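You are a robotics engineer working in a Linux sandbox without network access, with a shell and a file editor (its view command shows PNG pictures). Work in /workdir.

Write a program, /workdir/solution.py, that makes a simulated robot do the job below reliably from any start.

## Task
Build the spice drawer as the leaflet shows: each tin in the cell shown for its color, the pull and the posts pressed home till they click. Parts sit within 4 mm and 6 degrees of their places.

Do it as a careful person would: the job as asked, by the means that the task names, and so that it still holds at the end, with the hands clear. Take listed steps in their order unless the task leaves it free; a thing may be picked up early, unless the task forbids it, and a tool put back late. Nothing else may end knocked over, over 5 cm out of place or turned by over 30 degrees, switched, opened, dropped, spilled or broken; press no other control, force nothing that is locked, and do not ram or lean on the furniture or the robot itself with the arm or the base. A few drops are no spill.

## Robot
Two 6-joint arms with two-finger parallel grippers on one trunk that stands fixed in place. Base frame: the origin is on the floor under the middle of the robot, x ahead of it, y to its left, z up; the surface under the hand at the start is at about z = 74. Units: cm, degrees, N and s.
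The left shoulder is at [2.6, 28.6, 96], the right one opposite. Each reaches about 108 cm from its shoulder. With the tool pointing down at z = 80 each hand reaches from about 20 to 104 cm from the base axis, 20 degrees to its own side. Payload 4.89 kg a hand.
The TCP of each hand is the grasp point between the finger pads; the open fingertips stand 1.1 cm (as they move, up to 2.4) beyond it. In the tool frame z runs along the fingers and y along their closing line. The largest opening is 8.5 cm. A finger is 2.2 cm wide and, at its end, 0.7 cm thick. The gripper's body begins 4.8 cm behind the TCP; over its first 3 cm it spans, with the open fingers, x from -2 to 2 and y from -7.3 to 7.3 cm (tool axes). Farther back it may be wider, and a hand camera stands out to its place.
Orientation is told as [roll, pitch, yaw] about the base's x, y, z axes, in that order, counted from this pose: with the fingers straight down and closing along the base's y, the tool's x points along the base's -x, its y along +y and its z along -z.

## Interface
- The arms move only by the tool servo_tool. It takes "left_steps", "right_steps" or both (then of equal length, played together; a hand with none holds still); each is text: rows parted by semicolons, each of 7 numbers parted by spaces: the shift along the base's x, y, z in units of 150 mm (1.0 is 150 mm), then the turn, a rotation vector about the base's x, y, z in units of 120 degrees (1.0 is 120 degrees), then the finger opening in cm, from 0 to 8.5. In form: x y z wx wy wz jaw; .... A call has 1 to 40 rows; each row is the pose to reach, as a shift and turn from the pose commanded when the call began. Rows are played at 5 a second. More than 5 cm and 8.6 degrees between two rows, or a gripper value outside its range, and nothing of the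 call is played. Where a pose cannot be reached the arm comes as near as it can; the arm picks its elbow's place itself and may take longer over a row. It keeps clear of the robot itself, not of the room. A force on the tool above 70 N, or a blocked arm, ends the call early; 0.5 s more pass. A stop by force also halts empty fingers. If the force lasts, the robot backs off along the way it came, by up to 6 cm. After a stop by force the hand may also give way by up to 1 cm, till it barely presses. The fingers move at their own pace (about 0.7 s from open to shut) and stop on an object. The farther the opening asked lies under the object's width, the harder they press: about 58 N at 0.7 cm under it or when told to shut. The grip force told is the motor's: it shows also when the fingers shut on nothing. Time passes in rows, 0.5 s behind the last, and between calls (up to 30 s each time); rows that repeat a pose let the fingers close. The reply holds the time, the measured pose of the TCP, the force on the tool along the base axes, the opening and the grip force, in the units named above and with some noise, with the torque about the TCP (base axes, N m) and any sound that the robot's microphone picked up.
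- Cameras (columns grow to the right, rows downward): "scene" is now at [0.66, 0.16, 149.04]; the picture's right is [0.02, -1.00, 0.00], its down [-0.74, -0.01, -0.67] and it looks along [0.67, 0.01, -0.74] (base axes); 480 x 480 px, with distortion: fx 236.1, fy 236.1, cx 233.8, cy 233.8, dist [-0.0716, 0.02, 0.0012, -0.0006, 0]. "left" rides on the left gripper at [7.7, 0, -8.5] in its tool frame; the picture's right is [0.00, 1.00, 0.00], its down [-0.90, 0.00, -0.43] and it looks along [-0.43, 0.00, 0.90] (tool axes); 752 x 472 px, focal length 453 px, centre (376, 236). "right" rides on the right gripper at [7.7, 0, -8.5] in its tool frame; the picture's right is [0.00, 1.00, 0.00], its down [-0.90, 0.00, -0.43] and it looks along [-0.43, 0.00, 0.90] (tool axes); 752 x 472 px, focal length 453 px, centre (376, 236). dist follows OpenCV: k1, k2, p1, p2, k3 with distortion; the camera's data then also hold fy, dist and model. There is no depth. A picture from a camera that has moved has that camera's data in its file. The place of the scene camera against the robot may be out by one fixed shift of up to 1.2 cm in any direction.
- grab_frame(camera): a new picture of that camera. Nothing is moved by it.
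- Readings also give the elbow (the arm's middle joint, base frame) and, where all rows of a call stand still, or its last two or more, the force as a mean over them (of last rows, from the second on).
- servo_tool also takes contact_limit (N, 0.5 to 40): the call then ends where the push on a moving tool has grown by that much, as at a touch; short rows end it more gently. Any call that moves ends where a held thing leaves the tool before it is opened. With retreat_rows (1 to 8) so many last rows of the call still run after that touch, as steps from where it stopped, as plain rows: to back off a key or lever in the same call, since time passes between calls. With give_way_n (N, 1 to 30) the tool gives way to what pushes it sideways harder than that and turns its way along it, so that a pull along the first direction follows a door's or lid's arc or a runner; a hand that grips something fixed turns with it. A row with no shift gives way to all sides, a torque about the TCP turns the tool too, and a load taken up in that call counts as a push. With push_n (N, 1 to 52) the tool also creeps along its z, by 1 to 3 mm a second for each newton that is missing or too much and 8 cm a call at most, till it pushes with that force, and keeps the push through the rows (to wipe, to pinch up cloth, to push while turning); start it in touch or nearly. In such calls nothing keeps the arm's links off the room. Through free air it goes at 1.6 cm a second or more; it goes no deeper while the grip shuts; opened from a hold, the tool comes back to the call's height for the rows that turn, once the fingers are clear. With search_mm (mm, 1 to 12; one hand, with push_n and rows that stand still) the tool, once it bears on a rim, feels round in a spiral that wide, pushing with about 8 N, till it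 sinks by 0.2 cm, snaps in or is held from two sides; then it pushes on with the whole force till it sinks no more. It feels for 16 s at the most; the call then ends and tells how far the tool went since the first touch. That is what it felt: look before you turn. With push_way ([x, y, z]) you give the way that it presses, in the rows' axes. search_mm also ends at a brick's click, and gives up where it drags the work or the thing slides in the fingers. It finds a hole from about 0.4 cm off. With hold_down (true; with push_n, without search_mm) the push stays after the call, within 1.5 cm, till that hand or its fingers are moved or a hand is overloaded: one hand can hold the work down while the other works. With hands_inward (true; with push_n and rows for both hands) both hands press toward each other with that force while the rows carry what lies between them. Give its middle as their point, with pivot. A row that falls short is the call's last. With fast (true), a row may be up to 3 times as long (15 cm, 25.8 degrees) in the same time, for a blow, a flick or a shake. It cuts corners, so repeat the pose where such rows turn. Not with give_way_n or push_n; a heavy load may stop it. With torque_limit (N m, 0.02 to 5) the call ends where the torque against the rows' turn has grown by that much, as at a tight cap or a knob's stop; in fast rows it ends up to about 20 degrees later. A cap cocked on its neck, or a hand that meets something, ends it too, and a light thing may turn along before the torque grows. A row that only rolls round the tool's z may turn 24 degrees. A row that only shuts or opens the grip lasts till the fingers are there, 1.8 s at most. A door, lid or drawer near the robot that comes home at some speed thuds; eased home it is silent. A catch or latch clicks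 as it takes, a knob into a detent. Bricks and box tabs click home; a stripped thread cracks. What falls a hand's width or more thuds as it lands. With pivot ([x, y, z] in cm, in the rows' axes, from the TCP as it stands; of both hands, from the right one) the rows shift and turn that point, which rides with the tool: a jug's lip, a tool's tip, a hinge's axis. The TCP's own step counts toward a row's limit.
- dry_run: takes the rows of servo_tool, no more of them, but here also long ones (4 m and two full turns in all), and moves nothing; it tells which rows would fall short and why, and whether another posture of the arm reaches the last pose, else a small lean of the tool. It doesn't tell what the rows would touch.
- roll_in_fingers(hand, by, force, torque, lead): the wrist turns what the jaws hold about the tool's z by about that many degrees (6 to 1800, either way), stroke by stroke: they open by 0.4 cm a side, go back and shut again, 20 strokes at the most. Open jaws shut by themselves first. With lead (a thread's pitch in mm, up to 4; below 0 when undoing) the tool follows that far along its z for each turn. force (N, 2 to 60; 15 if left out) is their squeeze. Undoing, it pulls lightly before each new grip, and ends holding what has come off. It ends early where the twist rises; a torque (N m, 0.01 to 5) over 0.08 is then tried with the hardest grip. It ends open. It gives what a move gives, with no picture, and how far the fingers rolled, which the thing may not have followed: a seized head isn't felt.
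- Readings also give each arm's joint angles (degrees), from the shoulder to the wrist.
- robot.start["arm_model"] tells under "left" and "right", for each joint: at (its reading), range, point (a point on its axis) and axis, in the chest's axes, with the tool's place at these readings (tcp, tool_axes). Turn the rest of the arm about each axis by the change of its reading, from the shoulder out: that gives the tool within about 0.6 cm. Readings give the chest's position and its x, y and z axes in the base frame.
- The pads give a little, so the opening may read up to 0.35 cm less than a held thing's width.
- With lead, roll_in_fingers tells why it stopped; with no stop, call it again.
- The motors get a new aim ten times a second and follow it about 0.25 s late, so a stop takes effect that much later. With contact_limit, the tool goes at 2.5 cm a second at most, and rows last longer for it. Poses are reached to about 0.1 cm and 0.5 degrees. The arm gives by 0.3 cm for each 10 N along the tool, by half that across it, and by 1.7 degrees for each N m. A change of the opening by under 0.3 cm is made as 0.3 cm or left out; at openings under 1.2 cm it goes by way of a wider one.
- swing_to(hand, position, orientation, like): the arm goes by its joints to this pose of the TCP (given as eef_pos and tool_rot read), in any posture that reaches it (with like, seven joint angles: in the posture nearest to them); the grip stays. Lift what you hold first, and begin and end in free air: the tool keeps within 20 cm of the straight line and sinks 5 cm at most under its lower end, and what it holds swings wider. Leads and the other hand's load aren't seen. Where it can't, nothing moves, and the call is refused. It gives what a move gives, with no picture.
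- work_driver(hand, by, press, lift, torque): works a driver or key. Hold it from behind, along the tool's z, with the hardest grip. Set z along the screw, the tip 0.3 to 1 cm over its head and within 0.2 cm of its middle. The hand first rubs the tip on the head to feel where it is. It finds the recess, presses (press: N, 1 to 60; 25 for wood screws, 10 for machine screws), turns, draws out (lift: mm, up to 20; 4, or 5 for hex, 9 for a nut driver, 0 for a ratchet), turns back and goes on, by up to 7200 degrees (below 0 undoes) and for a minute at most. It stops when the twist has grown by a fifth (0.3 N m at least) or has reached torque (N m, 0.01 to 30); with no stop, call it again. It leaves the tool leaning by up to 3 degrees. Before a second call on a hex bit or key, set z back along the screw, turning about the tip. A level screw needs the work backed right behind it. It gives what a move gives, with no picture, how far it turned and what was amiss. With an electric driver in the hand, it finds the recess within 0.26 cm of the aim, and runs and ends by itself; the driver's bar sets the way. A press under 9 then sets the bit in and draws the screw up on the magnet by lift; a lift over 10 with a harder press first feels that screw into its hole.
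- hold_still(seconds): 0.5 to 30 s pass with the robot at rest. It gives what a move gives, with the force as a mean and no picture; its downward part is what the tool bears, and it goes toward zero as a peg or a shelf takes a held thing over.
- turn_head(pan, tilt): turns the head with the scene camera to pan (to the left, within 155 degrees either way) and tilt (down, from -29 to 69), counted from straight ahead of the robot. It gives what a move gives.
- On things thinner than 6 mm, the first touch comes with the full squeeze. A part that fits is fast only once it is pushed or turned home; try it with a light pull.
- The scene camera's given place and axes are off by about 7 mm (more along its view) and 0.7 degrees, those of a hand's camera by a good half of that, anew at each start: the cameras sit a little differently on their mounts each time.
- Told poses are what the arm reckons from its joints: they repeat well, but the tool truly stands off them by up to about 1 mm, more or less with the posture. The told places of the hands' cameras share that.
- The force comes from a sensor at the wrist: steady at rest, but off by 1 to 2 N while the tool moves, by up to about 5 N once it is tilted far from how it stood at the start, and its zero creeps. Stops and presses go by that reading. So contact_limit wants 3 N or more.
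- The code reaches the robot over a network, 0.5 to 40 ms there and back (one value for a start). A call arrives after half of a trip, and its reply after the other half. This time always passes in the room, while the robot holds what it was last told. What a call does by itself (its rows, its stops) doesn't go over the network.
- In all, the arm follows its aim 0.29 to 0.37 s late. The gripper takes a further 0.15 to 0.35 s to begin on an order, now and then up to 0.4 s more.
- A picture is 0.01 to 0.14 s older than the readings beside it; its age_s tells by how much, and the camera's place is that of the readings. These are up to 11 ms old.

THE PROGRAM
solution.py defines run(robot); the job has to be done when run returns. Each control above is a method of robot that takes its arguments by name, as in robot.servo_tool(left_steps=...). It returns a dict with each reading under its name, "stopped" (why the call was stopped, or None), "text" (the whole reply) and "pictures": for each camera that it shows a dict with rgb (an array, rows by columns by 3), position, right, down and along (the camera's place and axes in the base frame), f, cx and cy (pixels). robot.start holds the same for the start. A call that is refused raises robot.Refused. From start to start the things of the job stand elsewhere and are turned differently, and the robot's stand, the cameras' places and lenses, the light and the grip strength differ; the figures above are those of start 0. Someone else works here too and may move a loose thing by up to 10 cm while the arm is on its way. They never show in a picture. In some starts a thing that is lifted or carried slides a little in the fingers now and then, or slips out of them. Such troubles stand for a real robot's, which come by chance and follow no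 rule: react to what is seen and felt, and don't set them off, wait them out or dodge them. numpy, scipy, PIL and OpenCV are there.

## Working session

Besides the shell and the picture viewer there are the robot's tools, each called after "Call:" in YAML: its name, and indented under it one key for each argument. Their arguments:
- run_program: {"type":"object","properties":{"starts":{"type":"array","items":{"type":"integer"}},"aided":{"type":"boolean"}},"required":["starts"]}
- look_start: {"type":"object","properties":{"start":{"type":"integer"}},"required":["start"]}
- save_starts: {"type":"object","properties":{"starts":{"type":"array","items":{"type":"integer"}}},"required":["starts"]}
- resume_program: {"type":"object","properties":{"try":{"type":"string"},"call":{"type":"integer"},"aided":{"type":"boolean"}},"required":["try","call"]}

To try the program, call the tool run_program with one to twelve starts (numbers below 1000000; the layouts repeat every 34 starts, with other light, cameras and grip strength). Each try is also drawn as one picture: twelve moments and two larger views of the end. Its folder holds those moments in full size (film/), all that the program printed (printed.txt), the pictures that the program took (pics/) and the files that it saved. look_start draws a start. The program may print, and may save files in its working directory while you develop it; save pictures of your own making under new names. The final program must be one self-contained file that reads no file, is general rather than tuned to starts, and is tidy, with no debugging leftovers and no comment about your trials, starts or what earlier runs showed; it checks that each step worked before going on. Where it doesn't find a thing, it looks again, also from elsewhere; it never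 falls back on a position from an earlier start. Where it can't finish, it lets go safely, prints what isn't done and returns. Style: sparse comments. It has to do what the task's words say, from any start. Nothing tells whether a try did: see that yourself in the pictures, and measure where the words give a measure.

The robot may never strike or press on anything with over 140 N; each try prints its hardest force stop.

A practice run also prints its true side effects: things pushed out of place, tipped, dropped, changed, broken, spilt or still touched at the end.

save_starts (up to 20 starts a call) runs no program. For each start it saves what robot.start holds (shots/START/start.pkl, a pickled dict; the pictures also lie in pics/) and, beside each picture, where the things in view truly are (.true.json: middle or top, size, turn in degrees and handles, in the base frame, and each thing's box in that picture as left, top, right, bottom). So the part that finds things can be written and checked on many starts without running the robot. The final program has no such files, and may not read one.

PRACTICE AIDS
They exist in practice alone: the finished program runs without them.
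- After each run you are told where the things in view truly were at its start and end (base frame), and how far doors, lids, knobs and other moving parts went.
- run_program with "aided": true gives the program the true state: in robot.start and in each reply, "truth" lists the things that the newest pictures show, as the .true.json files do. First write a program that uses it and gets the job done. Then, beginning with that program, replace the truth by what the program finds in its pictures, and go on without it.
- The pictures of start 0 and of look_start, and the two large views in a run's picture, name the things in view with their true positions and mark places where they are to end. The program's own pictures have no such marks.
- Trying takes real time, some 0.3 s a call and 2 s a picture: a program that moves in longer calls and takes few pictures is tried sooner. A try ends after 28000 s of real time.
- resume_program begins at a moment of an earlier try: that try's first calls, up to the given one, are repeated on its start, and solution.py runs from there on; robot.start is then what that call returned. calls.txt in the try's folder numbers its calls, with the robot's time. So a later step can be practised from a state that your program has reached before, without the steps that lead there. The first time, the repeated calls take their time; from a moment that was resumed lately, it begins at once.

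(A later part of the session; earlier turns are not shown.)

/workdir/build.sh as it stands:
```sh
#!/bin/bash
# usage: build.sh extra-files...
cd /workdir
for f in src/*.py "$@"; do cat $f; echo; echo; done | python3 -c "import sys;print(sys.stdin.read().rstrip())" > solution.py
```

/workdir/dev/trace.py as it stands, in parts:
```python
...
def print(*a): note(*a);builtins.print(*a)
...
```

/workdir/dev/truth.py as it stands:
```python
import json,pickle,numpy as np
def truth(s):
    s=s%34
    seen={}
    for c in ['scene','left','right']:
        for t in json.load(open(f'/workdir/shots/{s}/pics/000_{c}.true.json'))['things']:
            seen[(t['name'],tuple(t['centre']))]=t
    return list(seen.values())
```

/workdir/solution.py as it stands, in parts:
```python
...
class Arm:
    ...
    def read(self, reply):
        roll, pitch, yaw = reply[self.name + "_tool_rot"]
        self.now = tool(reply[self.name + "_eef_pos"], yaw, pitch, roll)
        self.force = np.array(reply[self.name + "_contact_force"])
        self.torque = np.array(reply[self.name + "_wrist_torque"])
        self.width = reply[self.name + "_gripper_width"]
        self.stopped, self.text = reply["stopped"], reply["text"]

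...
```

```bash
cd /workdir; cat src/40_arm.py src/50_plan.py
```

```text
# ---------------------------------------------------------------- arms

UPPER_ARM, FOREARM, SHOULDER_OUT, WRIST_OUT, WRIST_LINK, HAND_LENGTH = 42.5, 39.2, 13.8, 13.4, 10.0, 24.2
WIDE = 8.5


def fingertip(jaw):
    """How far the fingertips stand beyond the TCP at this opening."""
    return 2.4 - 5.7 * (1 - np.sqrt(1 - ((jaw / 2 - 0.6) / 5.7) ** 2))


@lru_cache(maxsize=None)
def hand_spheres(jaw):
    """Spheres (x, y, z, radius) that fill the gripper, in the tool frame."""
    tip, half = fingertip(jaw), jaw / 2
    out = []
    for s in (1, -1):
        out += [(x, s * (half + 0.35), tip - z, 0.35) for x in (-0.75, -0.25, 0.25, 0.75)
                for z in (0.35, 0.9, 1.5, 2.2, 3.0)]
        out += [(0, s * (half + 0.8), tip - z, 0.7) for z in (1.3, 2.0, 2.7)]
        out += [(x, s * (half + y), tip - z, 0.8) for x in (-0.6, 0.6)
                for y, z in ((1.0, 4.0), (2.1, 4.2), (3.1, 4.7))]
        knuckle, root = np.array([half + 3.0, tip - 4.8]), np.array([5.4, -7.5])
        for k in (0.25, 0.5, 0.75, 1.0):
            y, z = knuckle + k * (root - knuckle)
            out += [(0, s * y, z, 1.4), (0, s * (y - 2.4), z, 2.0)]
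    out += [(0, 0, -z, 4.2) for z in (9.5, 12, 15, 18, 21, 24, 27)]
    out += [(8.2, 0, -9.3, 2.2), (5.5, 0, -10.5, 1.4), (-4.4, 0, -8.0, 1.8), (-4.4, 0, -10.0, 1.8)]
    return np.array(out)


class Arm:
    def __init__(self, robot, name):
        self.robot, self.name = robot, name
        self.side = 1 if name == "left" else -1
        self.base = np.add(robot.start["chest position"], robot.start["arm_model"][name]["point"][0])
        self.ranges = np.array(robot.start["arm_model"][name]["range"])[[0, 1, 3, 4, 5, 6]]
        self.camera = Camera(robot.start, name)
        self.read(robot.start)
        self.jaw = WIDE

    def read(self, reply):
        roll, pitch, yaw = reply[self.name + "_tool_rot"]
        self.now = tool(reply[self.name + "_eef_pos"], yaw, pitch, roll)
        self.force = np.array(reply[self.name + "_contact_force"])
        self.torque = np.array(reply[self.name + "_wrist_torque"])
        self.width = reply[self.name + "_gripper_width"]
        self.stopped, self.text = reply["stopped"], reply["text"]

    def posture(self, T):
        """The arm at a tool pose: cm of stretch to spare, the tool's unwrapped yaw and the links as spheres."""
        along = T[:3, 2]
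        wrist = T[:3, 3] - HAND_LENGTH * along - self.base
        radius = np.hypot(wrist[0], wrist[1])
        if radius < WRIST_OUT + 6:
            return None
        heading = np.arctan2(wrist[1], wrist[0]) + self.side * np.arcsin(WRIST_OUT / radius)
        ahead = np.array([np.cos(heading), np.sin(heading), 0])
        left = np.array([-ahead[1], ahead[0], 0])
        link = np.array([-along[2] * left[1], along[2] * left[0], along[0] * left[1] - along[1] * left[0]])
        if np.linalg.norm(link) < 0.3:
            return None
        link /= np.linalg.norm(link)
        end = wrist - WRIST_LINK * link
        stretch = np.hypot(end @ ahead, end[2])
        spare = UPPER_ARM + FOREARM - stretch
        if spare < 0.2 or stretch < 14:
            return None
        elbow = np.arccos((stretch ** 2 - UPPER_ARM ** 2 - FOREARM ** 2) / (2 * UPPER_ARM * FOREARM))
        lift = np.arctan2(end @ ahead, end[2]) - np.arctan2(FOREARM * np.sin(elbow), UPPER_ARM + FOREARM * np.cos(elbow))
        spin = np.arctan2(-T[:3, 1] @ link, -T[:3, 0] @ link)
        joints = np.degrees([-self.side * heading, lift, elbow, lift + elbow + np.arctan2(link[2], link @ ahead),
                             np.arccos(self.side * along @ left), spin])
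        if np.any(joints < self.ranges[:, 0] + 1) or np.any(joints > self.ranges[:, 1] - 3):
            return None
        yaw = angles(T @ DOWN)[0]
        yaw += 360 * round((np.degrees(heading + spin) - yaw) / 360)
        out = self.side * left
        bend = UPPER_ARM * (np.sin(lift) * ahead + np.array([0, 0, np.cos(lift)]))
        fore = end + (WRIST_OUT - 0.7) * out
        links = [(wrist, end - 2 * link, 4.3, 3), (end, fore + 1.5 * out, 4.3, 4), (fore, bend - 0.7 * out, 4.5, 8),
                 (bend + out, bend - (SHOULDER_OUT + 1) * out, 6, 3), (bend - SHOULDER_OUT * out, -SHOULDER_OUT * out, 6, 6)]
        spheres = [(*(self.base + a + (b - a) * k / n), r) for a, b, r, n in links for k in range(n + 1)]
        return spare, yaw, np.array(spheres)

    def spheres(self):
        hand, posture = hand_spheres(self.jaw), self.posture(self.now)
        hand = np.c_[apply(self.now, hand[:, :3]), hand[:, 3]][hand[:, 3] > 0.5]
        return np.r_[hand, posture[2]] if posture else hand

    def line(self, A, B, step=4.0, turn=7.0):
        """Poses from A to B that turn the way the wrist can."""
        ends = []
        for T in (A, B):
            euler, posture = angles(T @ DOWN), self.posture(T)
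            euler[0] = posture[1] if posture else np.nan
            ends.append(np.r_[T[:3, 3], euler])
        a, b = ends
        if np.isnan(a[3] + b[3]):
            a[3] = angles(A @ DOWN)[0]
            b[3] = a[3] + wrap(angles(B @ DOWN)[0] - a[3])
        d = b - a
        n = max(1, int(np.ceil(max(np.linalg.norm(d[:3]) / step, np.linalg.norm(d[3:]) / turn) - 1e-6)))
        return [tool((a + d * k / n)[:3], *(a + d * k / n)[3:]) for k in range(1, n + 1)]

    def rows(self, poses, jaw):
        out = []
        for T in poses:
            turn = Rotation.from_matrix(T[:3, :3] @ self.now[:3, :3].T).as_rotvec(degrees=True)
            out.append(" ".join("%.6f" % v for v in (*(T[:3, 3] - self.now[:3, 3]) / 15, *turn / 120, jaw)))
        return {self.name + "_steps": "; ".join(out)}

    def play(self, poses, jaw=None, **options):
        """Plays the poses as rows; tells whether the last one was reached without a stop."""
        self.jaw = self.jaw if jaw is None else jaw
        while poses:
            far = [gap(self.now, T)[1] > 165 for T in poses[:40]] + [True]
            n = max(1, far.index(True))
            self.read(self.robot.servo_tool(**self.rows(poses[:n], self.jaw), **options))
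            trace(self, poses[n - 1], options)  #dev
            distance, angle = gap(self.now, poses[n - 1])
            if self.stopped or distance > 0.6 or angle > 2.5:
                return False
            poses = poses[n:]
        return True

    def move(self, T, jaw=None, step=4.0, rest=0, **options):
        return self.play(self.line(self.now, T, step) + [T] * rest, jaw, **options)

    def grip(self, jaw):
        self.play([self.now] * 4, jaw)

    def look(self):
        view = View(self.robot.grab_frame(camera=self.name)["pictures"][self.name], self.camera, max(0.0, self.width))
        note_view(view)  #dev
        return view

    def settle(self, goal, marks):
        """Moves to the goal as nearly as the arm's steps of 0.1 cm and 0.5 degrees allow, judged at the marks."""
        around = np.array(list(itertools.product((-1, 0, 1), (-1, 0, 1), (0,), *[(-1, 0, 1)] * 3)))
        unit = np.array([0.1, 0.1, 0.1, 0.5, 0.5, 0.5])
        for _ in range(3):
            turn = untwist(goal @ inv(self.now))[3:]
            wanted = np.r_[goal[:3, 3] - self.now[:3, 3], turn]
            steps = np.r_[np.zeros((1, 6)), (np.rint(wanted / unit) + around) * unit]
            left = steps - wanted
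            off = left[:, None, :3] + np.cross(np.radians(left[:, None, 3:]), marks @ goal[:3, :3].T)
            cost = np.sqrt(np.mean(np.sum((off * (1, 1, 0.3)) ** 2, axis=2), axis=1)) + 0.03 * np.abs(left[:, 3:5]).max(1)
            if cost[0] < cost.min() + 0.012:
                return
            step = steps[np.argmin(cost)]
            T = twist(step) @ shifted(self.now, -self.now[:3, 3])
            self.move(shifted(T, self.now[:3, 3]), rest=1)

    def unload(self, force):
        """Comes up out of a push until the force on the tool is back at this one."""
        for _ in range(6):
            push = self.force[2] - force[2]
            if push < 3:
                return
            self.play([raised(self.now, max(0.1, push / 30))] * 2)
# ---------------------------------------------------------------- planning

CARRY_Z = 88.0
LOOK_TILTS = [(pitch, roll) for pitch in (20, 10, 0, -12, -25, -40) for roll in (0, -12, 12, -25, 25, -38, 38)]


class Planner:
    """Judges poses of one arm, with the points of what it holds (tool frame), and finds ways between them."""

    def __init__(self, arm, other, walls, things, load=np.zeros((0, 3))):
        self.arm, self.walls, self.things = arm, Solids(walls), Solids(things)
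        self.load = np.c_[load, np.zeros(len(load))]
        self.other = np.zeros((0, 4)) if other is None else other.spheres()

    def room(self, T, jaw):
        """The room left to walls and the other arm, and that to loose things."""
        posture = self.arm.posture(T)
        if posture is None:
            return -np.inf, -np.inf
        spare, _, links = posture
        hand = np.r_[hand_spheres(jaw), self.load]
        body = np.r_[np.c_[apply(T, hand[:, :3]), hand[:, 3]], links]
        points, radii = body[:, :3], body[:, 3]
        apart = np.linalg.norm(points[:, None] - self.other[:, :3], axis=2) - radii[:, None] - self.other[:, 3]
        fixed = min(spare - 1.0, (self.walls.distance(points) - radii).min(), apart.min(initial=np.inf) - 4)
        slack = np.where(radii > 1.5, 0.6, 0)
        return fixed, (self.things.distance(points) - radii - slack).min()

    def free(self, T, jaw, margin=0.0):
        fixed, loose = self.room(T, jaw)
        return fixed >= 0 and loose >= margin

    def through(self, start, stops, jaw, least):
        path, at = [], start
        for stop in stops:
            if max(gap(at, stop)) > 0.05:
                path += self.arm.line(at, stop, 4.6, 8.0)
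            at = stop
        for before, T in zip([start] + path, path):
            for k in (0.5, 1):
                if np.any(np.less(self.room(blend(before, T, k), jaw), least)):
                    return None
        return path or [at]

    def lowest(self, T, jaw):
        hand = np.r_[hand_spheres(jaw), self.load]
        return np.min(apply(T, hand[:, :3])[:, 2] - hand[:, 3])

    def route(self, start, goal, jaw, tries=200):
        """Poses from the start to the goal, over the top of all loose things where the arm reaches, or None."""
        ends = np.array([self.room(start, jaw), self.room(goal, jaw)])
        if ends[1, 0] < -0.3:
            return None
        if not np.isfinite(ends[0, 0]):
            return self.arm.line(start, goal)
        least = np.minimum(ends.min(0) - 0.15, (0, 2))
        lifts = [max(0, CARRY_Z - self.lowest(T, jaw)) for T in (start, goal)]
        near = gap(start, goal)[0] < 8 and gap(start, goal)[1] < 25
        plans = [[]] * near + [[raised(start, lifts[0] * k + more), raised(goal, lifts[1] * k + more)]
                               for k, more in ((1, 0), (1, 4), (0.5, 0), (1, 9))]
        random = np.random.default_rng(0)
        yaws = sorted(self.arm.posture(T)[1] for T in (start, goal))
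        for k in range(tries):
            heading, reach = np.radians(random.uniform(-15, 70)) * -self.arm.side, random.uniform(45, 78)
            place = self.arm.base + reach * np.array([np.cos(heading), np.sin(heading), 0])
            if k % 3 < 2:
                place = (place + start[:3, 3] + goal[:3, 3]) / 3
            middle = tool((*place[:2], 90), random.uniform(yaws[0] - 15, yaws[1] + 15))
            middle = raised(middle, CARRY_Z - self.lowest(middle, jaw) + random.uniform(0, 3 + k / 15))
            up, down = (raised(T, lift * random.uniform(0, 1) ** 0.5) for T, lift in zip((start, goal), lifts))
            plans.append([up, middle, down])
        for stops in plans:
            path = all(self.arm.posture(T) for T in stops) and self.through(start, stops + [goal], jaw, least)
            if path:
                return path
        return None

    def viewpoints(self, target, distance, yaw, sight=None, spread=(0, -25, 25, -55, 55, -90, 90, -130, 130)):
        """Free tool poses that aim the camera at the target, the best first; sight is the way to look along."""
        mount = self.arm.camera.mount
        sight = (0, 0, -1) if sight is None else sight
        choices = []
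        for turn, (pitch, roll) in itertools.product(spread, LOOK_TILTS):
            T = tool((0, 0, 0), yaw + turn, pitch, roll)
            eye = T @ mount
            off = np.degrees(np.arccos(np.clip(eye[:3, 2] @ sight, -1, 1)))
            cost = off + 0.3 * abs(turn) + 0.5 * abs(pitch) + 0.3 * abs(roll)
            choices.append((cost, shifted(T, target - distance * eye[:3, 2] - eye[:3, 3])))
        return (T for _, T in sorted(choices, key=lambda c: c[0]) if self.free(T, WIDE, 2.5))


class Handling:
    """How a kind of part is taken and put in.

    width: between the pads. depth: of the fingertips under its top. entry: how far above its seat it first meets
    the drawer. marks: the points that must be on target then. offsets: of the grip along it, with their costs.
    """

    def __init__(self, width, depth, entry, marks, offsets, leans, turns, gaps=(0.8, 0.5), drops=(0,), click=False):
        self.width, self.depth, self.entry, self.marks = width, depth, entry, np.array(marks, float)
        self.offsets, self.leans, self.turns, self.gaps, self.drops, self.click = offsets, leans, turns, gaps, drops, click

    def grips(self, is_round):
        """Tool poses in the part's frame, with their costs."""
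        for (offset, cost), lean, yaw in itertools.product(self.offsets, self.leans, range(0, 360, 15 if is_round else 180)):
            grip = pose(yaw=yaw) @ tool((offset, 0, 1.0 - self.depth), 0, lean) @ pose((0, 0, 1.0 - fingertip(self.width)))
            yield cost + abs(lean) * (0.12 if lean > 0 else 0.16), grip


ANY_TURN = tuple(range(0, 360, 15))
HANDLING = {
    LONG: Handling(0.6, 2.5, 5.4, [(x, 0, -5.4) for x in (-13.1, 13.1)],
                   ((0, 0), (2.5, 0.7), (5, 1.5), (8.3, 3), (10, 4), (11.7, 6)), (0, 8, 15, 22, 30, 38, 46, 54, 60), (0, 180),
                   drops=(0, 1, 2)),
    SHORT: Handling(0.6, 2.4, 5.4, [(x, 0, -5.4) for x in (-9.8, 9.8)],
                    ((-5.5, 0), (0, 1.5), (5.8, 2.5)), (0, 10, -10, 20, -20, 30, 40), (0, 180)),
    FRONT: Handling(1.8, 3.4, 6.2, [(x, 0, -12) for x in (-7, 7)], ((0, 0),), (0, 10, -10, 20, -20, 30), (0,)),
    PULL: Handling(3.8, 1.25, 1.7, [(x, 0, -1.8) for x in (-4.5, 4.5)], ((0, 0), (2, 2)), (0, 10, -10, 20, -20, 30, 40), (0,),
                   gaps=(1.0, 0.6), click=True),
    POST: Handling(1.4, 3.3, 1.4, [(0, 0, -6.2)], ((0, 0),), (0, 8, -8, 16, -16, 24, -24, 32, -32), ANY_TURN,
                   gaps=(0.7, 0.45), click=True),
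    RAIL: Handling(1.4, 1.3, 1.2, [(x, 0, -1) for x in (-11, 11)], ((-4.4, 0), (0, 3), (4.4, 4)), (0, 10, -10, 20, -20, 30), (0, 180),
                   gaps=(0.6, 0.4)),
    **{tin: Handling(5.6, 1.9, 5.4, [(0, 0, -7.8)], ((0, 0),), (0, 10, -10, 20, -20, 30, -30, 40), ANY_TURN,
                     gaps=(1.1, 0.6), drops=(0, 0.6)) for tin in TINS.values()}}
```

```bash
cd /workdir; cat src/60_job.py dev/trace.py dev/t_plan.py dev/data.py
```

```text
# ---------------------------------------------------------------- the job

class Thing:
    def __init__(self, shape, T):
        self.shape, self.pose, self.seat = shape, T, None
        self.rest = (T, RESTS.get(shape, []))


class Move:
    """One way to fit a part: the arm, the tool's pose in the part's frame, and the part's pose in the box's frame."""

    def __init__(self, arm, part, grip, seat, jaw, drop):
        self.arm, self.part, self.grip, self.seat, self.jaw, self.drop = arm, part, grip, seat, jaw, drop
        self.how = HANDLING[part.shape]


class Job:
    def __init__(self, robot):
        self.arms = [Arm(robot, "right"), Arm(robot, "left")]
        self.table = find_table(robot.start["pictures"]["scene"])
        self.things, self.views = [], []
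        self.box = self.leaflet = self.plan = self.busy = None

    # ---- what stands where

    def other(self, arm):
        return self.arms[arm is self.arms[0]]

    def placed(self, *skip):
        return [(t.pose, t.shape.solids) for t in self.things if t not in skip]

    def planner(self, arm, skip=(), load=np.zeros((0, 3)), alone=False):
        room = [block((-35, 35), (-60, 60), (-4, 0)), block((-150, 60), (-61.5, -90), (-74, 150)), block((36, 70), (-90, 150), (-74, 150))]
        leaflet, half = (self.table @ pose((6, 0, 0)), 40) if self.leaflet is None else (self.leaflet, 22)
        walls = [(self.table, room), (leaflet @ pose(pitch=30), [block((-0.7, 4), (-half, half), (0, 30.5))]),
                 (np.eye(4), [block((-10, 21), (-57, 57), (0, 81))])]
        things = self.placed(*skip) + [t.rest for t in self.things if t not in skip or not len(load)]
        if self.plan is None:
            things.append((self.table, [block((-35, 35), (-60, 60), (0, 13))]))
        return Planner(arm, None if alone else self.other(arm), walls, things, load)

    def set_box(self, T):
        self.box.pose = T
        for thing in self.things:
            if thing.seat is not None:
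                thing.pose = T @ thing.seat

    # ---- getting about

    def go(self, arm, goals, planner, jaw=WIDE, holding=False):
        """Takes the arm to the first of the goals that it finds a way to."""
        for goal in itertools.islice(goals, 4):
            path = planner.route(arm.now, goal, jaw if holding else max(jaw, arm.width))
            if path:
                return arm.play(path + [goal], None if holding else jaw)
        return False

    def use(self, arm):
        """Sends the other arm out of the way."""
        other = self.other(arm)
        if self.busy is not arm:
            planner = self.planner(other)
            goals = (tool((x, other.side * y, 106), other.side * yaw)
                     for x, y in ((40, 42), (44, 34), (44, 24)) for yaw in (0, -30, 30, -60, 60))
            self.go(other, (T for T in goals if planner.free(T, WIDE, 2)), planner)
        self.busy = arm

    def view_of(self, arm, target, distance, yaw=None, **options):
        self.use(arm)
        planner = self.planner(arm)
        yaw = angles(self.table)[0] if yaw is None else yaw
        return arm.look() if self.go(arm, planner.viewpoints(target, distance, yaw, **options), planner) else None

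    def wide_view(self, arm, target, **options):
        view = self.view_of(arm, target, 42, **options)
        if view:
            view.tone = table_tone(view, self.table)
        return view

    def nearest_arms(self, point):
        return sorted(self.arms, key=lambda a: np.linalg.norm(point[:2] - a.base[:2]) - 8 * (a is self.busy))

    # ---- the first look round

    def survey(self, shift=0.0):
        spots = [apply(self.table, (x + shift / 2, y + shift, 2)) for x, y in
                 ((-14, -42), (10, -42), (10, -14), (-14, -14), (-14, 14), (10, 14), (10, 42), (-14, 42))]
        for spot in spots:
            for arm in self.arms if spot[1] < 0 else self.arms[::-1]:
                view = self.wide_view(arm, spot)
                if view:
                    self.views.append(view)
                    break
        for arm in self.arms:
            arm.camera.tone = np.median([v.tone for v in self.views if v.camera is arm.camera] or [v.tone for v in self.views], axis=0)

    def find_all(self, shape, count, others):
        for shift in (7, -7, None):
            poses = find(shape, count, self.views, self.table, (34, 59), others)
            if len(poses) == count:
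                return [Thing(shape, T) for T in poses]
            if shift:
                self.survey(shift)
        raise Trouble("the %s was not found" % shape.name)

    def calibrate(self, arm, around):
        """Corrects the arm's camera on the box; gives the close views."""
        centre, close = self.box.pose[:3, 3], []
        heading = np.degrees(np.arctan2(*(centre - arm.base)[1::-1]))
        for turn, distance in ((110, 30), (40, 26), (-40, 34), (-110, 30))[::arm.side]:
            close.append(self.view_of(arm, centre, distance, heading + turn, spread=(0, -15, 15, -30, 30, -50, 50)))
        close = [v for v in close if v]
        for views in (close + [v for v in self.views if v.camera is arm.camera], close):
            box, used = calibrate(arm.camera, self.box.pose, views, around)
            if len([v for v in close if v in used]) >= min(3, max(len(close), 1)):
                self.box.pose = box
                note("calibrated", arm.name, arm.camera.error, len(used), box[:3, 3], angles(box))  #dev
                return close
            arm.camera.error = np.zeros(7)
            found = find(BOX, 1, close[-2:], self.box.pose, (14, 14), [])
            self.box.pose = found[0] if found else self.box.pose
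        return []

    def turn_right_way(self, thing, views):
        """Settles which way round a part stands, with more looks from its sides where that isn't plain."""
        for side in (30, 210, 120, 300, 70, 250, None):
            around = self.placed(thing) + [t.rest for t in self.things]
            thing.pose, margin = which_way(thing.shape, thing.pose, views, around)
            note("which way", thing.shape.name, angles(thing.pose)[0], margin)  #dev
            if margin > 9 or side is None:
                return
            arm, yaw = self.nearest_arms(thing.pose[:3, 3])[0], np.degrees(np.arctan2(thing.pose[1, 3], thing.pose[0, 3])) + side - 60
            view = self.view_of(arm, thing.pose[:3, 3] - (0, 0, 2), 27, yaw, sight=apply(pose(yaw=yaw), (0.64, 0, -0.77)))
            if view:
                views = views + [view]
                thing.pose = Fit(thing.shape, thing.pose, [view], (0.7, 0.7, 0, 0, 0, 2), around).pose

    def read_leaflet(self):
        ahead = self.table[:3, :3] @ (0.82, 0, -0.57)
        views = [v for v in self.views if abs(apply(inv(self.table), v.hand[:3, 3])[1]) < 25]
        for y, distance in ((-4, 36), (-12, 32), (4, 32), (-18, 38), (12, 38)):
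            target = apply(self.table, (16, y, 7)) if self.leaflet is None else apply(self.leaflet, on_sheet(10.5 + y / 4, 6))
            view = self.view_of(self.nearest_arms(target)[0], target, distance, sight=ahead)
            if view:
                views.append(view)
                self.leaflet = find_leaflet(views, self.table, self.placed())
                plan = self.leaflet is not None and read_plan(view, self.leaflet)
                if plan:
                    return plan
        raise Trouble("the leaflet could not be read")

    def look_round(self):
        self.survey()
        self.box = self.find_all(BOX, 1, [])[0]
        front = find(FRONT, 1, self.views, self.table, (34, 59), [])
        close = []
        for arm in sorted(self.arms, key=lambda a: a is not self.busy):
            for _ in range(2):
                views = self.calibrate(arm, [(T, FRONT.solids) for T in front])
                if views:
                    break
            close += views
        self.things = [self.box]
        for shape, count in [(FRONT, 1), *[(tin, 1) for tin in TINS.values()], (SHORT, 3), (LONG, 2), (POST_RACK, 1), (RAIL, 2), (PULL, 1)]:
            self.things += self.find_all(shape, count, self.things)
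        rack = self.stock(POST_RACK)[0]
        self.things += [Thing(POST, rack.pose @ pose((x, 0, 4.8))) for x in (-6.3, -2.1, 2.1, 6.3)]
        for t in self.things: note(t.shape.name, t.pose[:3, 3], angles(t.pose)[0].round(1))  #dev
        self.plan = self.read_leaflet()
        note(self.plan)  #dev
        self.turn_right_way(self.box, close)
        for shape in (FRONT, PULL):
            self.turn_right_way(self.stock(shape)[0], self.views + close)

    def stock(self, shape):
        return [t for t in self.things if t.shape is shape and t.seat is None]

    # ---- choosing a grip

    def choose(self, shape, seat, parts):
        """The best way for either arm to take one of the parts and put it in the seat, or None."""
        how, found = HANDLING[shape], []
        for arm, part in itertools.product(self.arms, parts):
            stock, drawer = self.planner(arm, [part], alone=True), self.planner(arm, [part], alone=True)
            puts = {}
            for cost, grip in sorted(how.grips(not shape.period), key=lambda g: g[0]):
                cost += 0.6 * (arm is not self.busy)
                if found and cost > min(f[0] for f in found):
                    break
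                take = self.judge(stock, part.pose @ grip, how, how.gaps, (0,), PICK_HOVER)
                for turn in how.turns if take else ():
                    goal = self.box.pose @ seat @ pose(yaw=turn) @ grip
                    key = tuple(np.round(goal.ravel(), 2) + 0)
                    if key not in puts:
                        puts[key] = self.judge(drawer, goal, how, (0.35,), how.drops, how.entry + 4)
                    if puts[key]:
                        total = cost + take[0] + puts[key][0] + abs(take[1] - puts[key][1]) / 90
                        found.append((total, Move(arm, part, grip, seat @ pose(yaw=turn), take[2], puts[key][3])))
        for cost, move in sorted(found, key=lambda f: f[0])[:6]:
            start = raised(move.part.pose @ move.grip, LIFTS.get(shape, 3))
            goal = raised(self.box.pose @ move.seat @ move.grip, how.entry + 2.5)
            if self.carrier(move, alone=True).route(start, goal, how.width, 60):
                note("chose", shape.name, move.arm.name, round(cost, 1), "grip", move.grip[:3, 3], angles(move.grip @ DOWN), "put", angles(goal @ DOWN), move.jaw, move.drop)  #dev
                return move
        return None

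    @staticmethod
    def judge(planner, T, how, gaps, drops, hover):
        """Cost, wrist yaw, opening and drop for the fingers round a part at this pose, or None if they don't fit."""
        if not planner.arm.posture(T) or not planner.free(raised(T, hover), how.width + 2 * gaps[0], 0.1):
            return None
        for drop, (k, side) in itertools.product(drops, enumerate(gaps)):
            jaw = how.width + 2 * side
            rooms = np.array([planner.room(raised(T, drop + up), jaw) for up in (0, hover / 2)]).min(0)
            if rooms[0] >= 0 and rooms[1] >= 0.1:
                spare, yaw, _ = planner.arm.posture(raised(T, hover))
                return 2 * drop + k + 3 * max(0, 0.6 - rooms[1]) + 0.5 * max(0, 5 - spare), yaw, jaw, drop
        return None

    def carrier(self, move, alone=False):
        load = apply(inv(move.grip), move.part.shape.outline((50, 0, 0))[:, 0])
        return self.planner(move.arm, [move.part], load[::len(load) // 60 + 1], alone)

    # ---- taking a part

    def sight(self, thing, view, reach):
        """Corrects a standing thing's pose by a view; tells whether it is there."""
        around = self.placed(thing) + [t.rest for t in self.things]
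        fit = Fit(thing.shape, thing.pose, [view], reach, around)
        colour = colour_share(thing.shape, fit.pose, [view], around)
        note("sight", thing.shape.name, view.number, "q %.2f n %d col %.2f" % (fit.quality, fit.seen, colour), untwist(inv(thing.pose) @ fit.pose), fit.doubt)  #dev
        if fit.quality < 0.3 or fit.seen < 15:
            return False
        thing.pose = fit.pose
        return True

    def take(self, move):
        arm, part, how = move.arm, move.part, move.how
        self.use(arm)
        planner = self.planner(arm)
        hovers = (raised(part.pose @ move.grip, PICK_HOVER + more) for more in (4, 2, 0))
        if not self.go(arm, (T for T in hovers if planner.free(T, WIDE, 0.3)), planner):
            if not self.go(arm, [raised(part.pose @ move.grip, PICK_HOVER)], planner, move.jaw):
                raise Trouble("no way to the " + part.shape.name)
        turn = 4 * bool(part.shape.period)
        if not self.sight(part, arm.look(), (2 if turn else 1.2, 1.2, 0, 0, 0, turn)):
            raise Trouble("the %s is not where it was" % part.shape.name)
        goal = part.pose @ move.grip
        arm.move(raised(goal, how.depth + 1.5), move.jaw, step=1.5, rest=1)
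        if not arm.play(arm.line(arm.now, goal, 0.5) + [goal], contact_limit=5):
            raise Trouble("the fingers met something at the " + part.shape.name)
        arm.grip(0)
        if abs(arm.width - how.width + 0.15) > 0.4:
            raise Trouble("the fingers missed the " + part.shape.name)
        move.grip = inv(part.pose) @ arm.now
        self.in_hand(move, arm.look())  #dev
        arm.move(raised(arm.now, LIFTS.get(part.shape, 3)), step=0.8)

    def in_hand(self, move, view):
        shape = move.part.shape
        guess = view.hand @ inv(move.grip)
        fit = Fit(shape, guess, [view], (0.3, 0.15, 0.1, 0, 0.5, 0.5 * bool(shape.period)), spread=(0.15, 0.1, 0.04, 0.1, 0.2, 0.3 * bool(shape.period)))
        loose = Fit(shape, guess, [view], (1.5, 0.15, 1.0, 0, 6, 0.5 * bool(shape.period)))
        note("in hand", view.number, "q %.2f n %d" % (fit.quality, fit.seen), untwist(inv(guess) @ fit.pose), fit.doubt, "loose %.2f" % loose.quality, untwist(inv(guess) @ loose.pose))  #dev
        return fit.pose

    # ---- putting it in

    def aim(self, move):
        """Looks at the box and the held part; gives the tool's pose with the part in its seat."""
        view = move.arm.look()
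        held = self.in_hand(move, view)
        around = self.placed(self.box, move.part) + [(held, move.part.shape.solids)]
        fit = Fit(BOX, self.box.pose, [view], (0.8, 0.8, 0.15, 0, 0, 1.5), around, (0.8, 0.8, 0.08, 0, 0, 1.5))
        note("box", "q %.2f n %d" % (fit.quality, fit.seen), untwist(inv(self.box.pose) @ fit.pose), fit.doubt)  #dev
        if fit.quality < 0.4:
            raise Trouble("the box is not where it was")
        self.set_box(fit.pose)
        return self.box.pose @ move.seat @ inv(held) @ view.hand

    def put(self, move):
        arm, part, how = move.arm, move.part, move.how
        goal = self.box.pose @ move.seat @ move.grip
        if not self.go(arm, [raised(goal, how.entry + 2.5)], self.carrier(move), how.width, holding=True):
            raise Trouble("no way to the drawer with the " + part.shape.name)
        goal = self.aim(move)
        marks = apply(inv(move.grip), how.marks)
        arm.move(raised(goal, how.entry + 0.5), step=1, rest=1)
        goal = self.aim(move)
        for k, offset in enumerate([(0, 0), (0, 0.1), (0, -0.1), (0.1, 0), (-0.1, 0), (0, 0.2), (0, -0.2)]):
            target = shifted(goal, (self.box.pose @ move.seat)[:3, :2] @ offset)
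            arm.settle(raised(target, how.entry + 0.5), marks)
            force = arm.force
            note("  off", k, ((apply(arm.now, marks) - apply(goal, marks)) @ (self.box.pose @ move.seat)[:3, :2]).ravel().round(3))  #dev
            end = raised(arm.now, goal[2, 3] + move.drop - 0.15 - arm.now[2, 3])
            arm.play(arm.line(arm.now, end, 0.3), contact_limit=6)
            left = arm.now[2, 3] - goal[2, 3] - move.drop
            note("  left", round(left, 2))  #dev
            if left < 0.25 or how.click and left < how.entry - 0.25:
                break
            arm.move(raised(goal, how.entry + 0.5), step=1, rest=1)
            goal = self.aim(move)
        else:
            raise Trouble("the %s would not go in" % part.shape.name)
        if how.click:
            arm.play([arm.now] * 12, push_n=50, push_way=[0, 0, -1])
            note("  pressed", round(arm.now[2, 3] - goal[2, 3], 2))  #dev
            arm.unload(force)
        arm.grip(how.width + 0.7)
        part.seat = move.seat
        self.set_box(self.box.pose)
        arm.move(raised(arm.now, how.depth + 1), step=1)
        arm.move(raised(arm.now, 5), WIDE, step=1.2, rest=1)
        view = arm.look()
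        fit = Fit(part.shape, part.pose, [view], (0.4, 0.3, 1.0, 0, 2, 1 * bool(part.shape.period)), self.placed(part))  #dev
        note("seated", view.number, "q %.2f n %d" % (fit.quality, fit.seen), untwist(inv(part.pose) @ fit.pose), fit.doubt)  #dev

    def steps(self):
        front = pose((-15.48, 0, 5.8), -90)
        yield from ((LONG, pose((0, y, 0))) for y in ROWS)
        yield from ((SHORT, pose((x, 0, 0), 90)) for x in COLUMNS)
        yield FRONT, front
        yield PULL, front @ pose((0, -0.69, -0.05))
        yield from ((TINS[colour], pose((*self.plan[colour], 2.4))) for colour in TINS)
        yield from ((POST, pose((x, y, 4.8))) for x, y in HOLES)
        yield from ((RAIL, pose((0, y, 4.6))) for y in (-10.4, 10.4))

    def build(self):
        self.look_round()
        for shape, seat in self.steps():
            note("=====", shape.name)  #dev
            move = self.choose(shape, seat, self.stock(shape))
            if move is None:
                note("NO GRIP")  #dev
                continue
            self.take(move)
            self.put(move)


PICK_HOVER = 8.0
LIFTS = {LONG: 3.0, SHORT: 3.0, FRONT: 3.5, POST: 2.5, RAIL: 2.0}


def run(robot):
    try:
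        Job(robot).build()
    except Trouble as trouble:
        print("Not done:", trouble)
import builtins,time,traceback,pickle
np.set_printoptions(precision=2, suppress=True, linewidth=250)
_log=open('log.txt','w');_n=[0];_views=[]
def note(*a): builtins.print(*a,file=_log,flush=True)
def print(*a): note(*a);builtins.print(*a)
def note_view(v):
    v.number='#%d'%(_n[0]+1);_n[0]+=1;_views.append((_n[0],v.camera.name,v.camera.error.copy(),v.fingers));pickle.dump(_views,open('views.pkl','wb'))
def trace(arm, T, options):
    _n[0]+=1
    extra = [l for l in arm.text.split('\n') if not l.startswith(('t:', 'left_', 'right_', 'chest', 'head', 'left joints', 'right joints'))]
    t=[l for l in arm.text.split('\n') if l.startswith('t:')]
    note('    ~%d'%_n[0],t[0] if t else '', arm.name[0], arm.now[:3, 3], angles(arm.now @ DOWN).round(1), 'e',np.round(gap(arm.now,T),2), 'F', arm.force, 'M', arm.torque, 'w', arm.width, options or '', ' | '.join(extra).replace("the force on the tool changed by as much as was asked; the commanded pose now lies on the row's line, as far along as the tool got",'touch'))
from data import *
import time
S.note=lambda *a:notes.append(' '.join(map(str,a)))
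class R: pass
for n in map(int,sys.argv[1:]):
    r=R();r.start=pickle.load(open(f'/workdir/shots/{n}/start.pkl','rb'));J=S.Job(r);notes=[]
    J.things=[S.Thing(s,T) for s,T in true_things(n)];J.box=[t for t in J.things if t.shape is S.BOX][0]
    J.leaflet=J.table@S.pose((12,0,.5))
    far=max(S.apply(S.inv(J.table),S.apply(t.pose,[(13,0,0),(-13,0,0)]))[:,0].max() for t in J.things if t.shape is S.LONG)
    J.leaflet=J.table@S.pose((max(12,far+3),0,.5))
    J.plan={'red': (-9.9, 0.0), 'green': (-3.3, 6.6), 'blue': (9.9, 0.0), 'yellow': (3.3, -6.6)};out=[];t=time.time()
    for sh,seat in J.steps():
        m=J.choose(sh,seat,J.stock(sh))
        if m is None: out.append(sh.name[:2]+':NONE');p=J.stock(sh)[0];p.seat=seat
        else:
            m.part.seat=m.seat;J.busy=m.arm;a=S.angles(m.grip@S.DOWN)
            out.append('%s:%s%d'%(sh.name[:2],m.arm.name[0].upper(),round(a[1]))+('/%d'%round(np.linalg.norm(m.grip[:2,3])) if sh is S.LONG else '')+('d%g'%m.drop if m.drop else ''))
        J.set_box(J.box.pose)
    print(n,'%.0fs'%(time.time()-t),' '.join(out),flush=True)
import json,glob,pickle,cv2,numpy as np,sys,os
sys.path.insert(0,'/workdir/dev')
from truth import truth
def pic(f):
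    j=json.load(open(f[:-4]+'.json'));j['rgb']=cv2.imread(f)[...,::-1].copy();j['file']=f;return j
def files(d):
    fs=[f for f in sorted(glob.glob(d+'/pics/*.png')) if not os.path.basename(f).startswith('000')]
    L=json.load(open(d+'/log.json'));return list(zip(L['log'],fs)),np.array(L['table'])
sys.path.insert(0,'/workdir')
import types
def load():
    m=types.ModuleType('S');exec(compile(''.join(open(f).read()+'\n' for f in sorted(glob.glob('/workdir/src/*.py'))),'src','exec'),m.__dict__);return m
S=load()
np.set_printoptions(precision=2,suppress=True,linewidth=200)
def num(d): return int(d.rstrip('/').split('start')[-1])
def views(d):
    st=pickle.load(open(f'/workdir/shots/{num(d)}/start.pkl','rb'));cams={h:S.Camera(st,h) for h in ('left','right')}
    fs,table=files(d);out=[]
    for t,f in fs:
        v=S.View(pic(f),cams['left' if 'left' in f else 'right'],8.5);v.tag=t;v.file=f;v.tone=S.table_tone(v,table);out.append(v)
    return out,cams,table
def true_things(n):
    out=[];names={'salt':'blue','curry':'yellow','basil':'green','paprika':'red'};posts=[]
    for t in truth(n):
        c=np.array(t['centre']);w=t['yaw'];k=t['name']
        mk=lambda sh,dw=0:S.pose((*c[:2],74+sh.top),w+dw)
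        if 'box' in k: out.append((S.BOX,mk(S.BOX)@S.pose((.5,0,0))))
        elif 'long' in k: out.append((S.LONG,mk(S.LONG)))
        elif 'short' in k: out.append((S.SHORT,mk(S.SHORT)))
        elif 'front' in k: out.append((S.FRONT,mk(S.FRONT,-90)))
        elif 'pull' in k: out.append((S.PULL,mk(S.PULL,-90)))
        elif 'tin' in k: sh=S.TINS[names[k.split()[0]]];out.append((sh,mk(sh)))
        elif 'gallery' in k: out.append((S.RAIL,mk(S.RAIL)))
        elif 'post' in k: posts.append(mk(S.POST))
    P=max(posts,key=lambda T:T[1,3])
    out+=[(S.POST,P@S.pose((4.2*i,0,0))) for i in range(4)]+[(S.POST_RACK,P@S.pose((6.3,0,-4.8)))]
    return out
def overlay(v,items,around=(),sc=2,g=0.6):
    im=cv2.resize(pic(v.file)['rgb'][...,::-1],None,fx=sc,fy=sc,interpolation=cv2.INTER_CUBIC);im=(255*(im/255.)**g).astype(np.uint8)
    for sh,T in items:
        e=S.Edges(v,sh,T,[(U,s.solids) for s,U in items if U is not T]+list(around))
        for p,m in zip(e.pixels,e.match()):
            cv2.circle(im,tuple(np.round(((p+.5)*sc-.5)*16).astype(int)),16,(0,255,0) if m>.4 else (0,0,255),-1,cv2.LINE_AA,4)
    return np.ascontiguousarray(im[::-1,::-1])
def calviews(d):
    V,cams,table=views(d)
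    for h,e in pickle.load(open(f'/workdir/tmp/cal{num(d)}.pkl','rb')).items(): cams[h].error=e
    return V,cams,table
```

```bash
cd /workdir; sed -i 's/plans = \[\[\]\] \* near +/plans = [[]] * int(near) +/' src/50_plan.py; cd dev; export OMP_NUM_THREADS=1 OPENBLAS_NUM_THREADS=1; (python3 t_plan.py $(seq 0 16) > ../tmp/p1.txt 2>&1 &) ; timeout 560 python3 t_plan.py $(seq 17 33) > ../tmp/p2.txt 2>&1; cat ../tmp/p1.txt ../tmp/p2.txt
```

```text
0 3s lo:L0/0 lo:R30/6 sh:L0 sh:L0 sh:L0 fr:L0 pu:L0 bl:R0 ye:R0 gr:R10 re:R0 po:R0 po:R0 po:R16 po:R0 ra:R0 ra:R0
1 3s lo:L0/2 lo:R22/1 sh:L0 sh:L0 sh:L0 fr:L0 pu:L0 bl:R0 ye:R0 gr:R10 re:R0 po:R0 po:R16 po:R0 po:R0 ra:R0 ra:R-10
2 3s lo:L15/3 lo:L30/3 sh:L0 sh:L0 sh:L0 fr:L0 pu:L0 bl:R0 ye:R20 gr:R20 re:L0 po:R0 po:R0 po:R24 po:R0 ra:R0 ra:R0
3 3s lo:R8/0 lo:R38/1 sh:L0 sh:L0 sh:L0 fr:L0 pu:L0 bl:R0 ye:R10 gr:R0 re:R10 po:R0 po:R0 po:R16 po:R0 ra:R0 ra:R0
4 2s lo:R0/0 lo:R15/0 sh:L0 sh:L0 sh:L0 fr:L0 pu:L0 bl:R10 ye:R0 gr:R0 re:R0 po:R0 po:R0 po:R8 po:R0 ra:R0 ra:R0
5 3s lo:L15/0 lo:R30/3 sh:L0 sh:L0 sh:L0 fr:L0 pu:L0 bl:R20 ye:R0 gr:R0 re:R0 po:R0 po:R0 po:R16 po:R0 ra:R0 ra:NONE
6 3s lo:R15/5 lo:R30/3 sh:L0 sh:L0 sh:L0 fr:L0 pu:L10 bl:R0 ye:R20 gr:R0 re:R0 po:R8 po:R8 po:R16 po:R8 ra:R0 ra:R0
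Traceback (most recent call last):
  File "/workdir/dev/t_plan.py", line 14, in <module>
    if m is None: out.append(sh.name[:2]+':NONE');p=J.stock(sh)[0];p.seat=seat
                                                    ~~~~~~~~~~~^^^
IndexError: list index out of range
17 3s lo:R0/0 lo:L22/1 sh:L0 sh:L0 sh:L0 fr:L0 pu:L0 bl:R10 ye:R0 gr:R10 re:R0 po:R0 po:R0 po:R8 po:R0 ra:R0 ra:R0
18 3s lo:R15/3 lo:R30/1 sh:L0 sh:L0 sh:L0 fr:L0 pu:L0 bl:R0 ye:R0 gr:R0 re:R0 po:R0 po:R0 po:R16 po:R0 ra:R0 ra:R0
19 2s lo:R0/0 lo:R0/0 sh:R0 sh:R0 sh:R0 fr:R0 pu:R10 bl:R0 ye:R0 gr:R0 re:R0 po:R0 po:R0 po:R0 po:R0 ra:R0 ra:R0
20 4s lo:R15/3 lo:R30/3 sh:L0 sh:L0 sh:L0 fr:L0 pu:L0 bl:R0 ye:R0 gr:R0 re:R0 po:R8 po:R8 po:R16 po:R8 ra:R0 ra:R0
21 3s lo:L15/0 lo:L30/1 sh:L0 sh:L0 sh:L0 fr:L0 pu:L0 bl:L0 ye:R0 gr:R0 re:R0 po:R0 po:R0 po:R0 po:R16 ra:R0 ra:R0
22 8s lo:L0/0 lo:L15/0 sh:L0 sh:L0 sh:L0 fr:L0 pu:L0 bl:R10 ye:R0 gr:R0 re:NONE po:R0 po:R8 po:R0 po:R0 ra:R0 ra:NONE
23 3s lo:R22/11 lo:R46/9d1 sh:L0 sh:L0 sh:L0 fr:L0 pu:L30 bl:R20 ye:R0 gr:R10 re:R10 po:R0 po:R0 po:R32 po:R8 ra:R0 ra:NONE
24 3s lo:L0/0 lo:L15/5 sh:L0 sh:L0 sh:L0 fr:L0 pu:L0 bl:R0 ye:R0 gr:R0 re:R0 po:R0 po:R0 po:R0 po:R8 ra:R0 ra:R-10
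25 3s lo:R15/3 lo:R46/1 sh:L0 sh:L0 sh:L0 fr:L0 pu:L0 bl:R0 ye:R0 gr:R20 re:R0 po:R0 po:R0 po:R24 po:R0 ra:R0 ra:R0
26 3s lo:L30/6 lo:NONE sh:L0 sh:L0 sh:L0 fr:L0 pu:L0 bl:R0 ye:R0 gr:R10 re:R10 po:R0 po:R0 po:R32 po:R16 ra:R0 ra:R-10
27 3s lo:L8/0 lo:L22/3 sh:L0 sh:L0 sh:L0 fr:L0 pu:L0 bl:R0 ye:L0 gr:L0 re:R0 po:R0 po:R24 po:R0 po:R0 ra:R0 ra:R0
28 3s lo:R15/0 lo:R30/3 sh:L0 sh:L0 sh:L0 fr:L0 pu:L0 bl:R0 ye:R0 gr:R20 re:R0 po:R0 po:R0 po:R8 po:R0 ra:R0 ra:NONE
29 3s lo:R15/0 lo:R30/1 sh:L0 sh:L0 sh:L0 fr:L0 pu:NONE bl:R0 ye:R10 gr:R0 re:R0 po:R0 po:R0 po:R16 po:R0 ra:R0 ra:R0
30 3s lo:R15/0 lo:R30/3 sh:L0 sh:L0 sh:L0 fr:L0 pu:L0 bl:R10 ye:R0 gr:R0 re:R20 po:R0 po:R0 po:R16 po:R0 ra:R0 ra:R0
31 3s lo:R30/9 lo:NONE sh:L0 sh:L0 sh:L0 fr:L0 pu:L0 bl:R30 ye:R10 gr:R10 re:R10 po:R0 po:R0 po:R32 po:R8 ra:R0 ra:NONE
32 3s lo:R8/0 lo:R22/1 sh:L0 sh:L0 sh:L0 fr:L0 pu:L0 bl:R0 ye:R0 gr:R0 re:R10 po:R0 po:R0 po:R16 po:R0 ra:R0 ra:R0
33 8s lo:L30/3 lo:NONE sh:L0 sh:L0 sh:L0 fr:R20 pu:L20 bl:R20 ye:R10 gr:R0 re:NONE po:R0 po:R16 po:R8 po:R16 ra:R0 ra:R0
```

```bash
cd /workdir; ./build.sh dev/trace.py; python3 -c "import ast;ast.parse(open('solution.py').read())"; cat dev/truth.py; python3 -c "
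import sys;sys.path.insert(0,'dev')
from truth import truth
for t in truth(7): print(t['name'],t['centre'],t['yaw'])"
```

```text
import json,pickle,numpy as np
def truth(s):
    s=s%34
    seen={}
    for c in ['scene','left','right']:
        for t in json.load(open(f'/workdir/shots/{s}/pics/000_{c}.true.json'))['things']:
            seen[(t['name'],tuple(t['centre']))]=t
    return list(seen.values())
spice drawer box [69.9, 5.2, 77.1] -88.0
long divider [88.7, 9.6, 77.3] -89.0
long divider [92.3, 9.7, 77.3] -89.0
short divider [82.7, 44.2, 77.3] -18.0
short divider [81.5, 40.6, 77.3] -18.0
short divider [80.4, 37.0, 77.3] -18.0
slotted drawer front [73.4, 25.3, 80.6] -88.0
paprika tin [69.3, -19.5, 77.9] 53.0
basil tin [94.2, -27.7, 77.9] 29.0
curry tin [59.9, -20.1, 77.9] -48.0
salt tin [81.1, -50.1, 77.9] 0.0
gallery rail [74.0, -36.7, 76.1] 0.0
gallery rail [74.0, -40.9, 76.1] 0.0
rail post [83.5, -18.2, 78.1] -90.0
rail post [83.5, -22.4, 78.1] -90.0
rail post [83.5, -26.6, 78.1] -90.0
```

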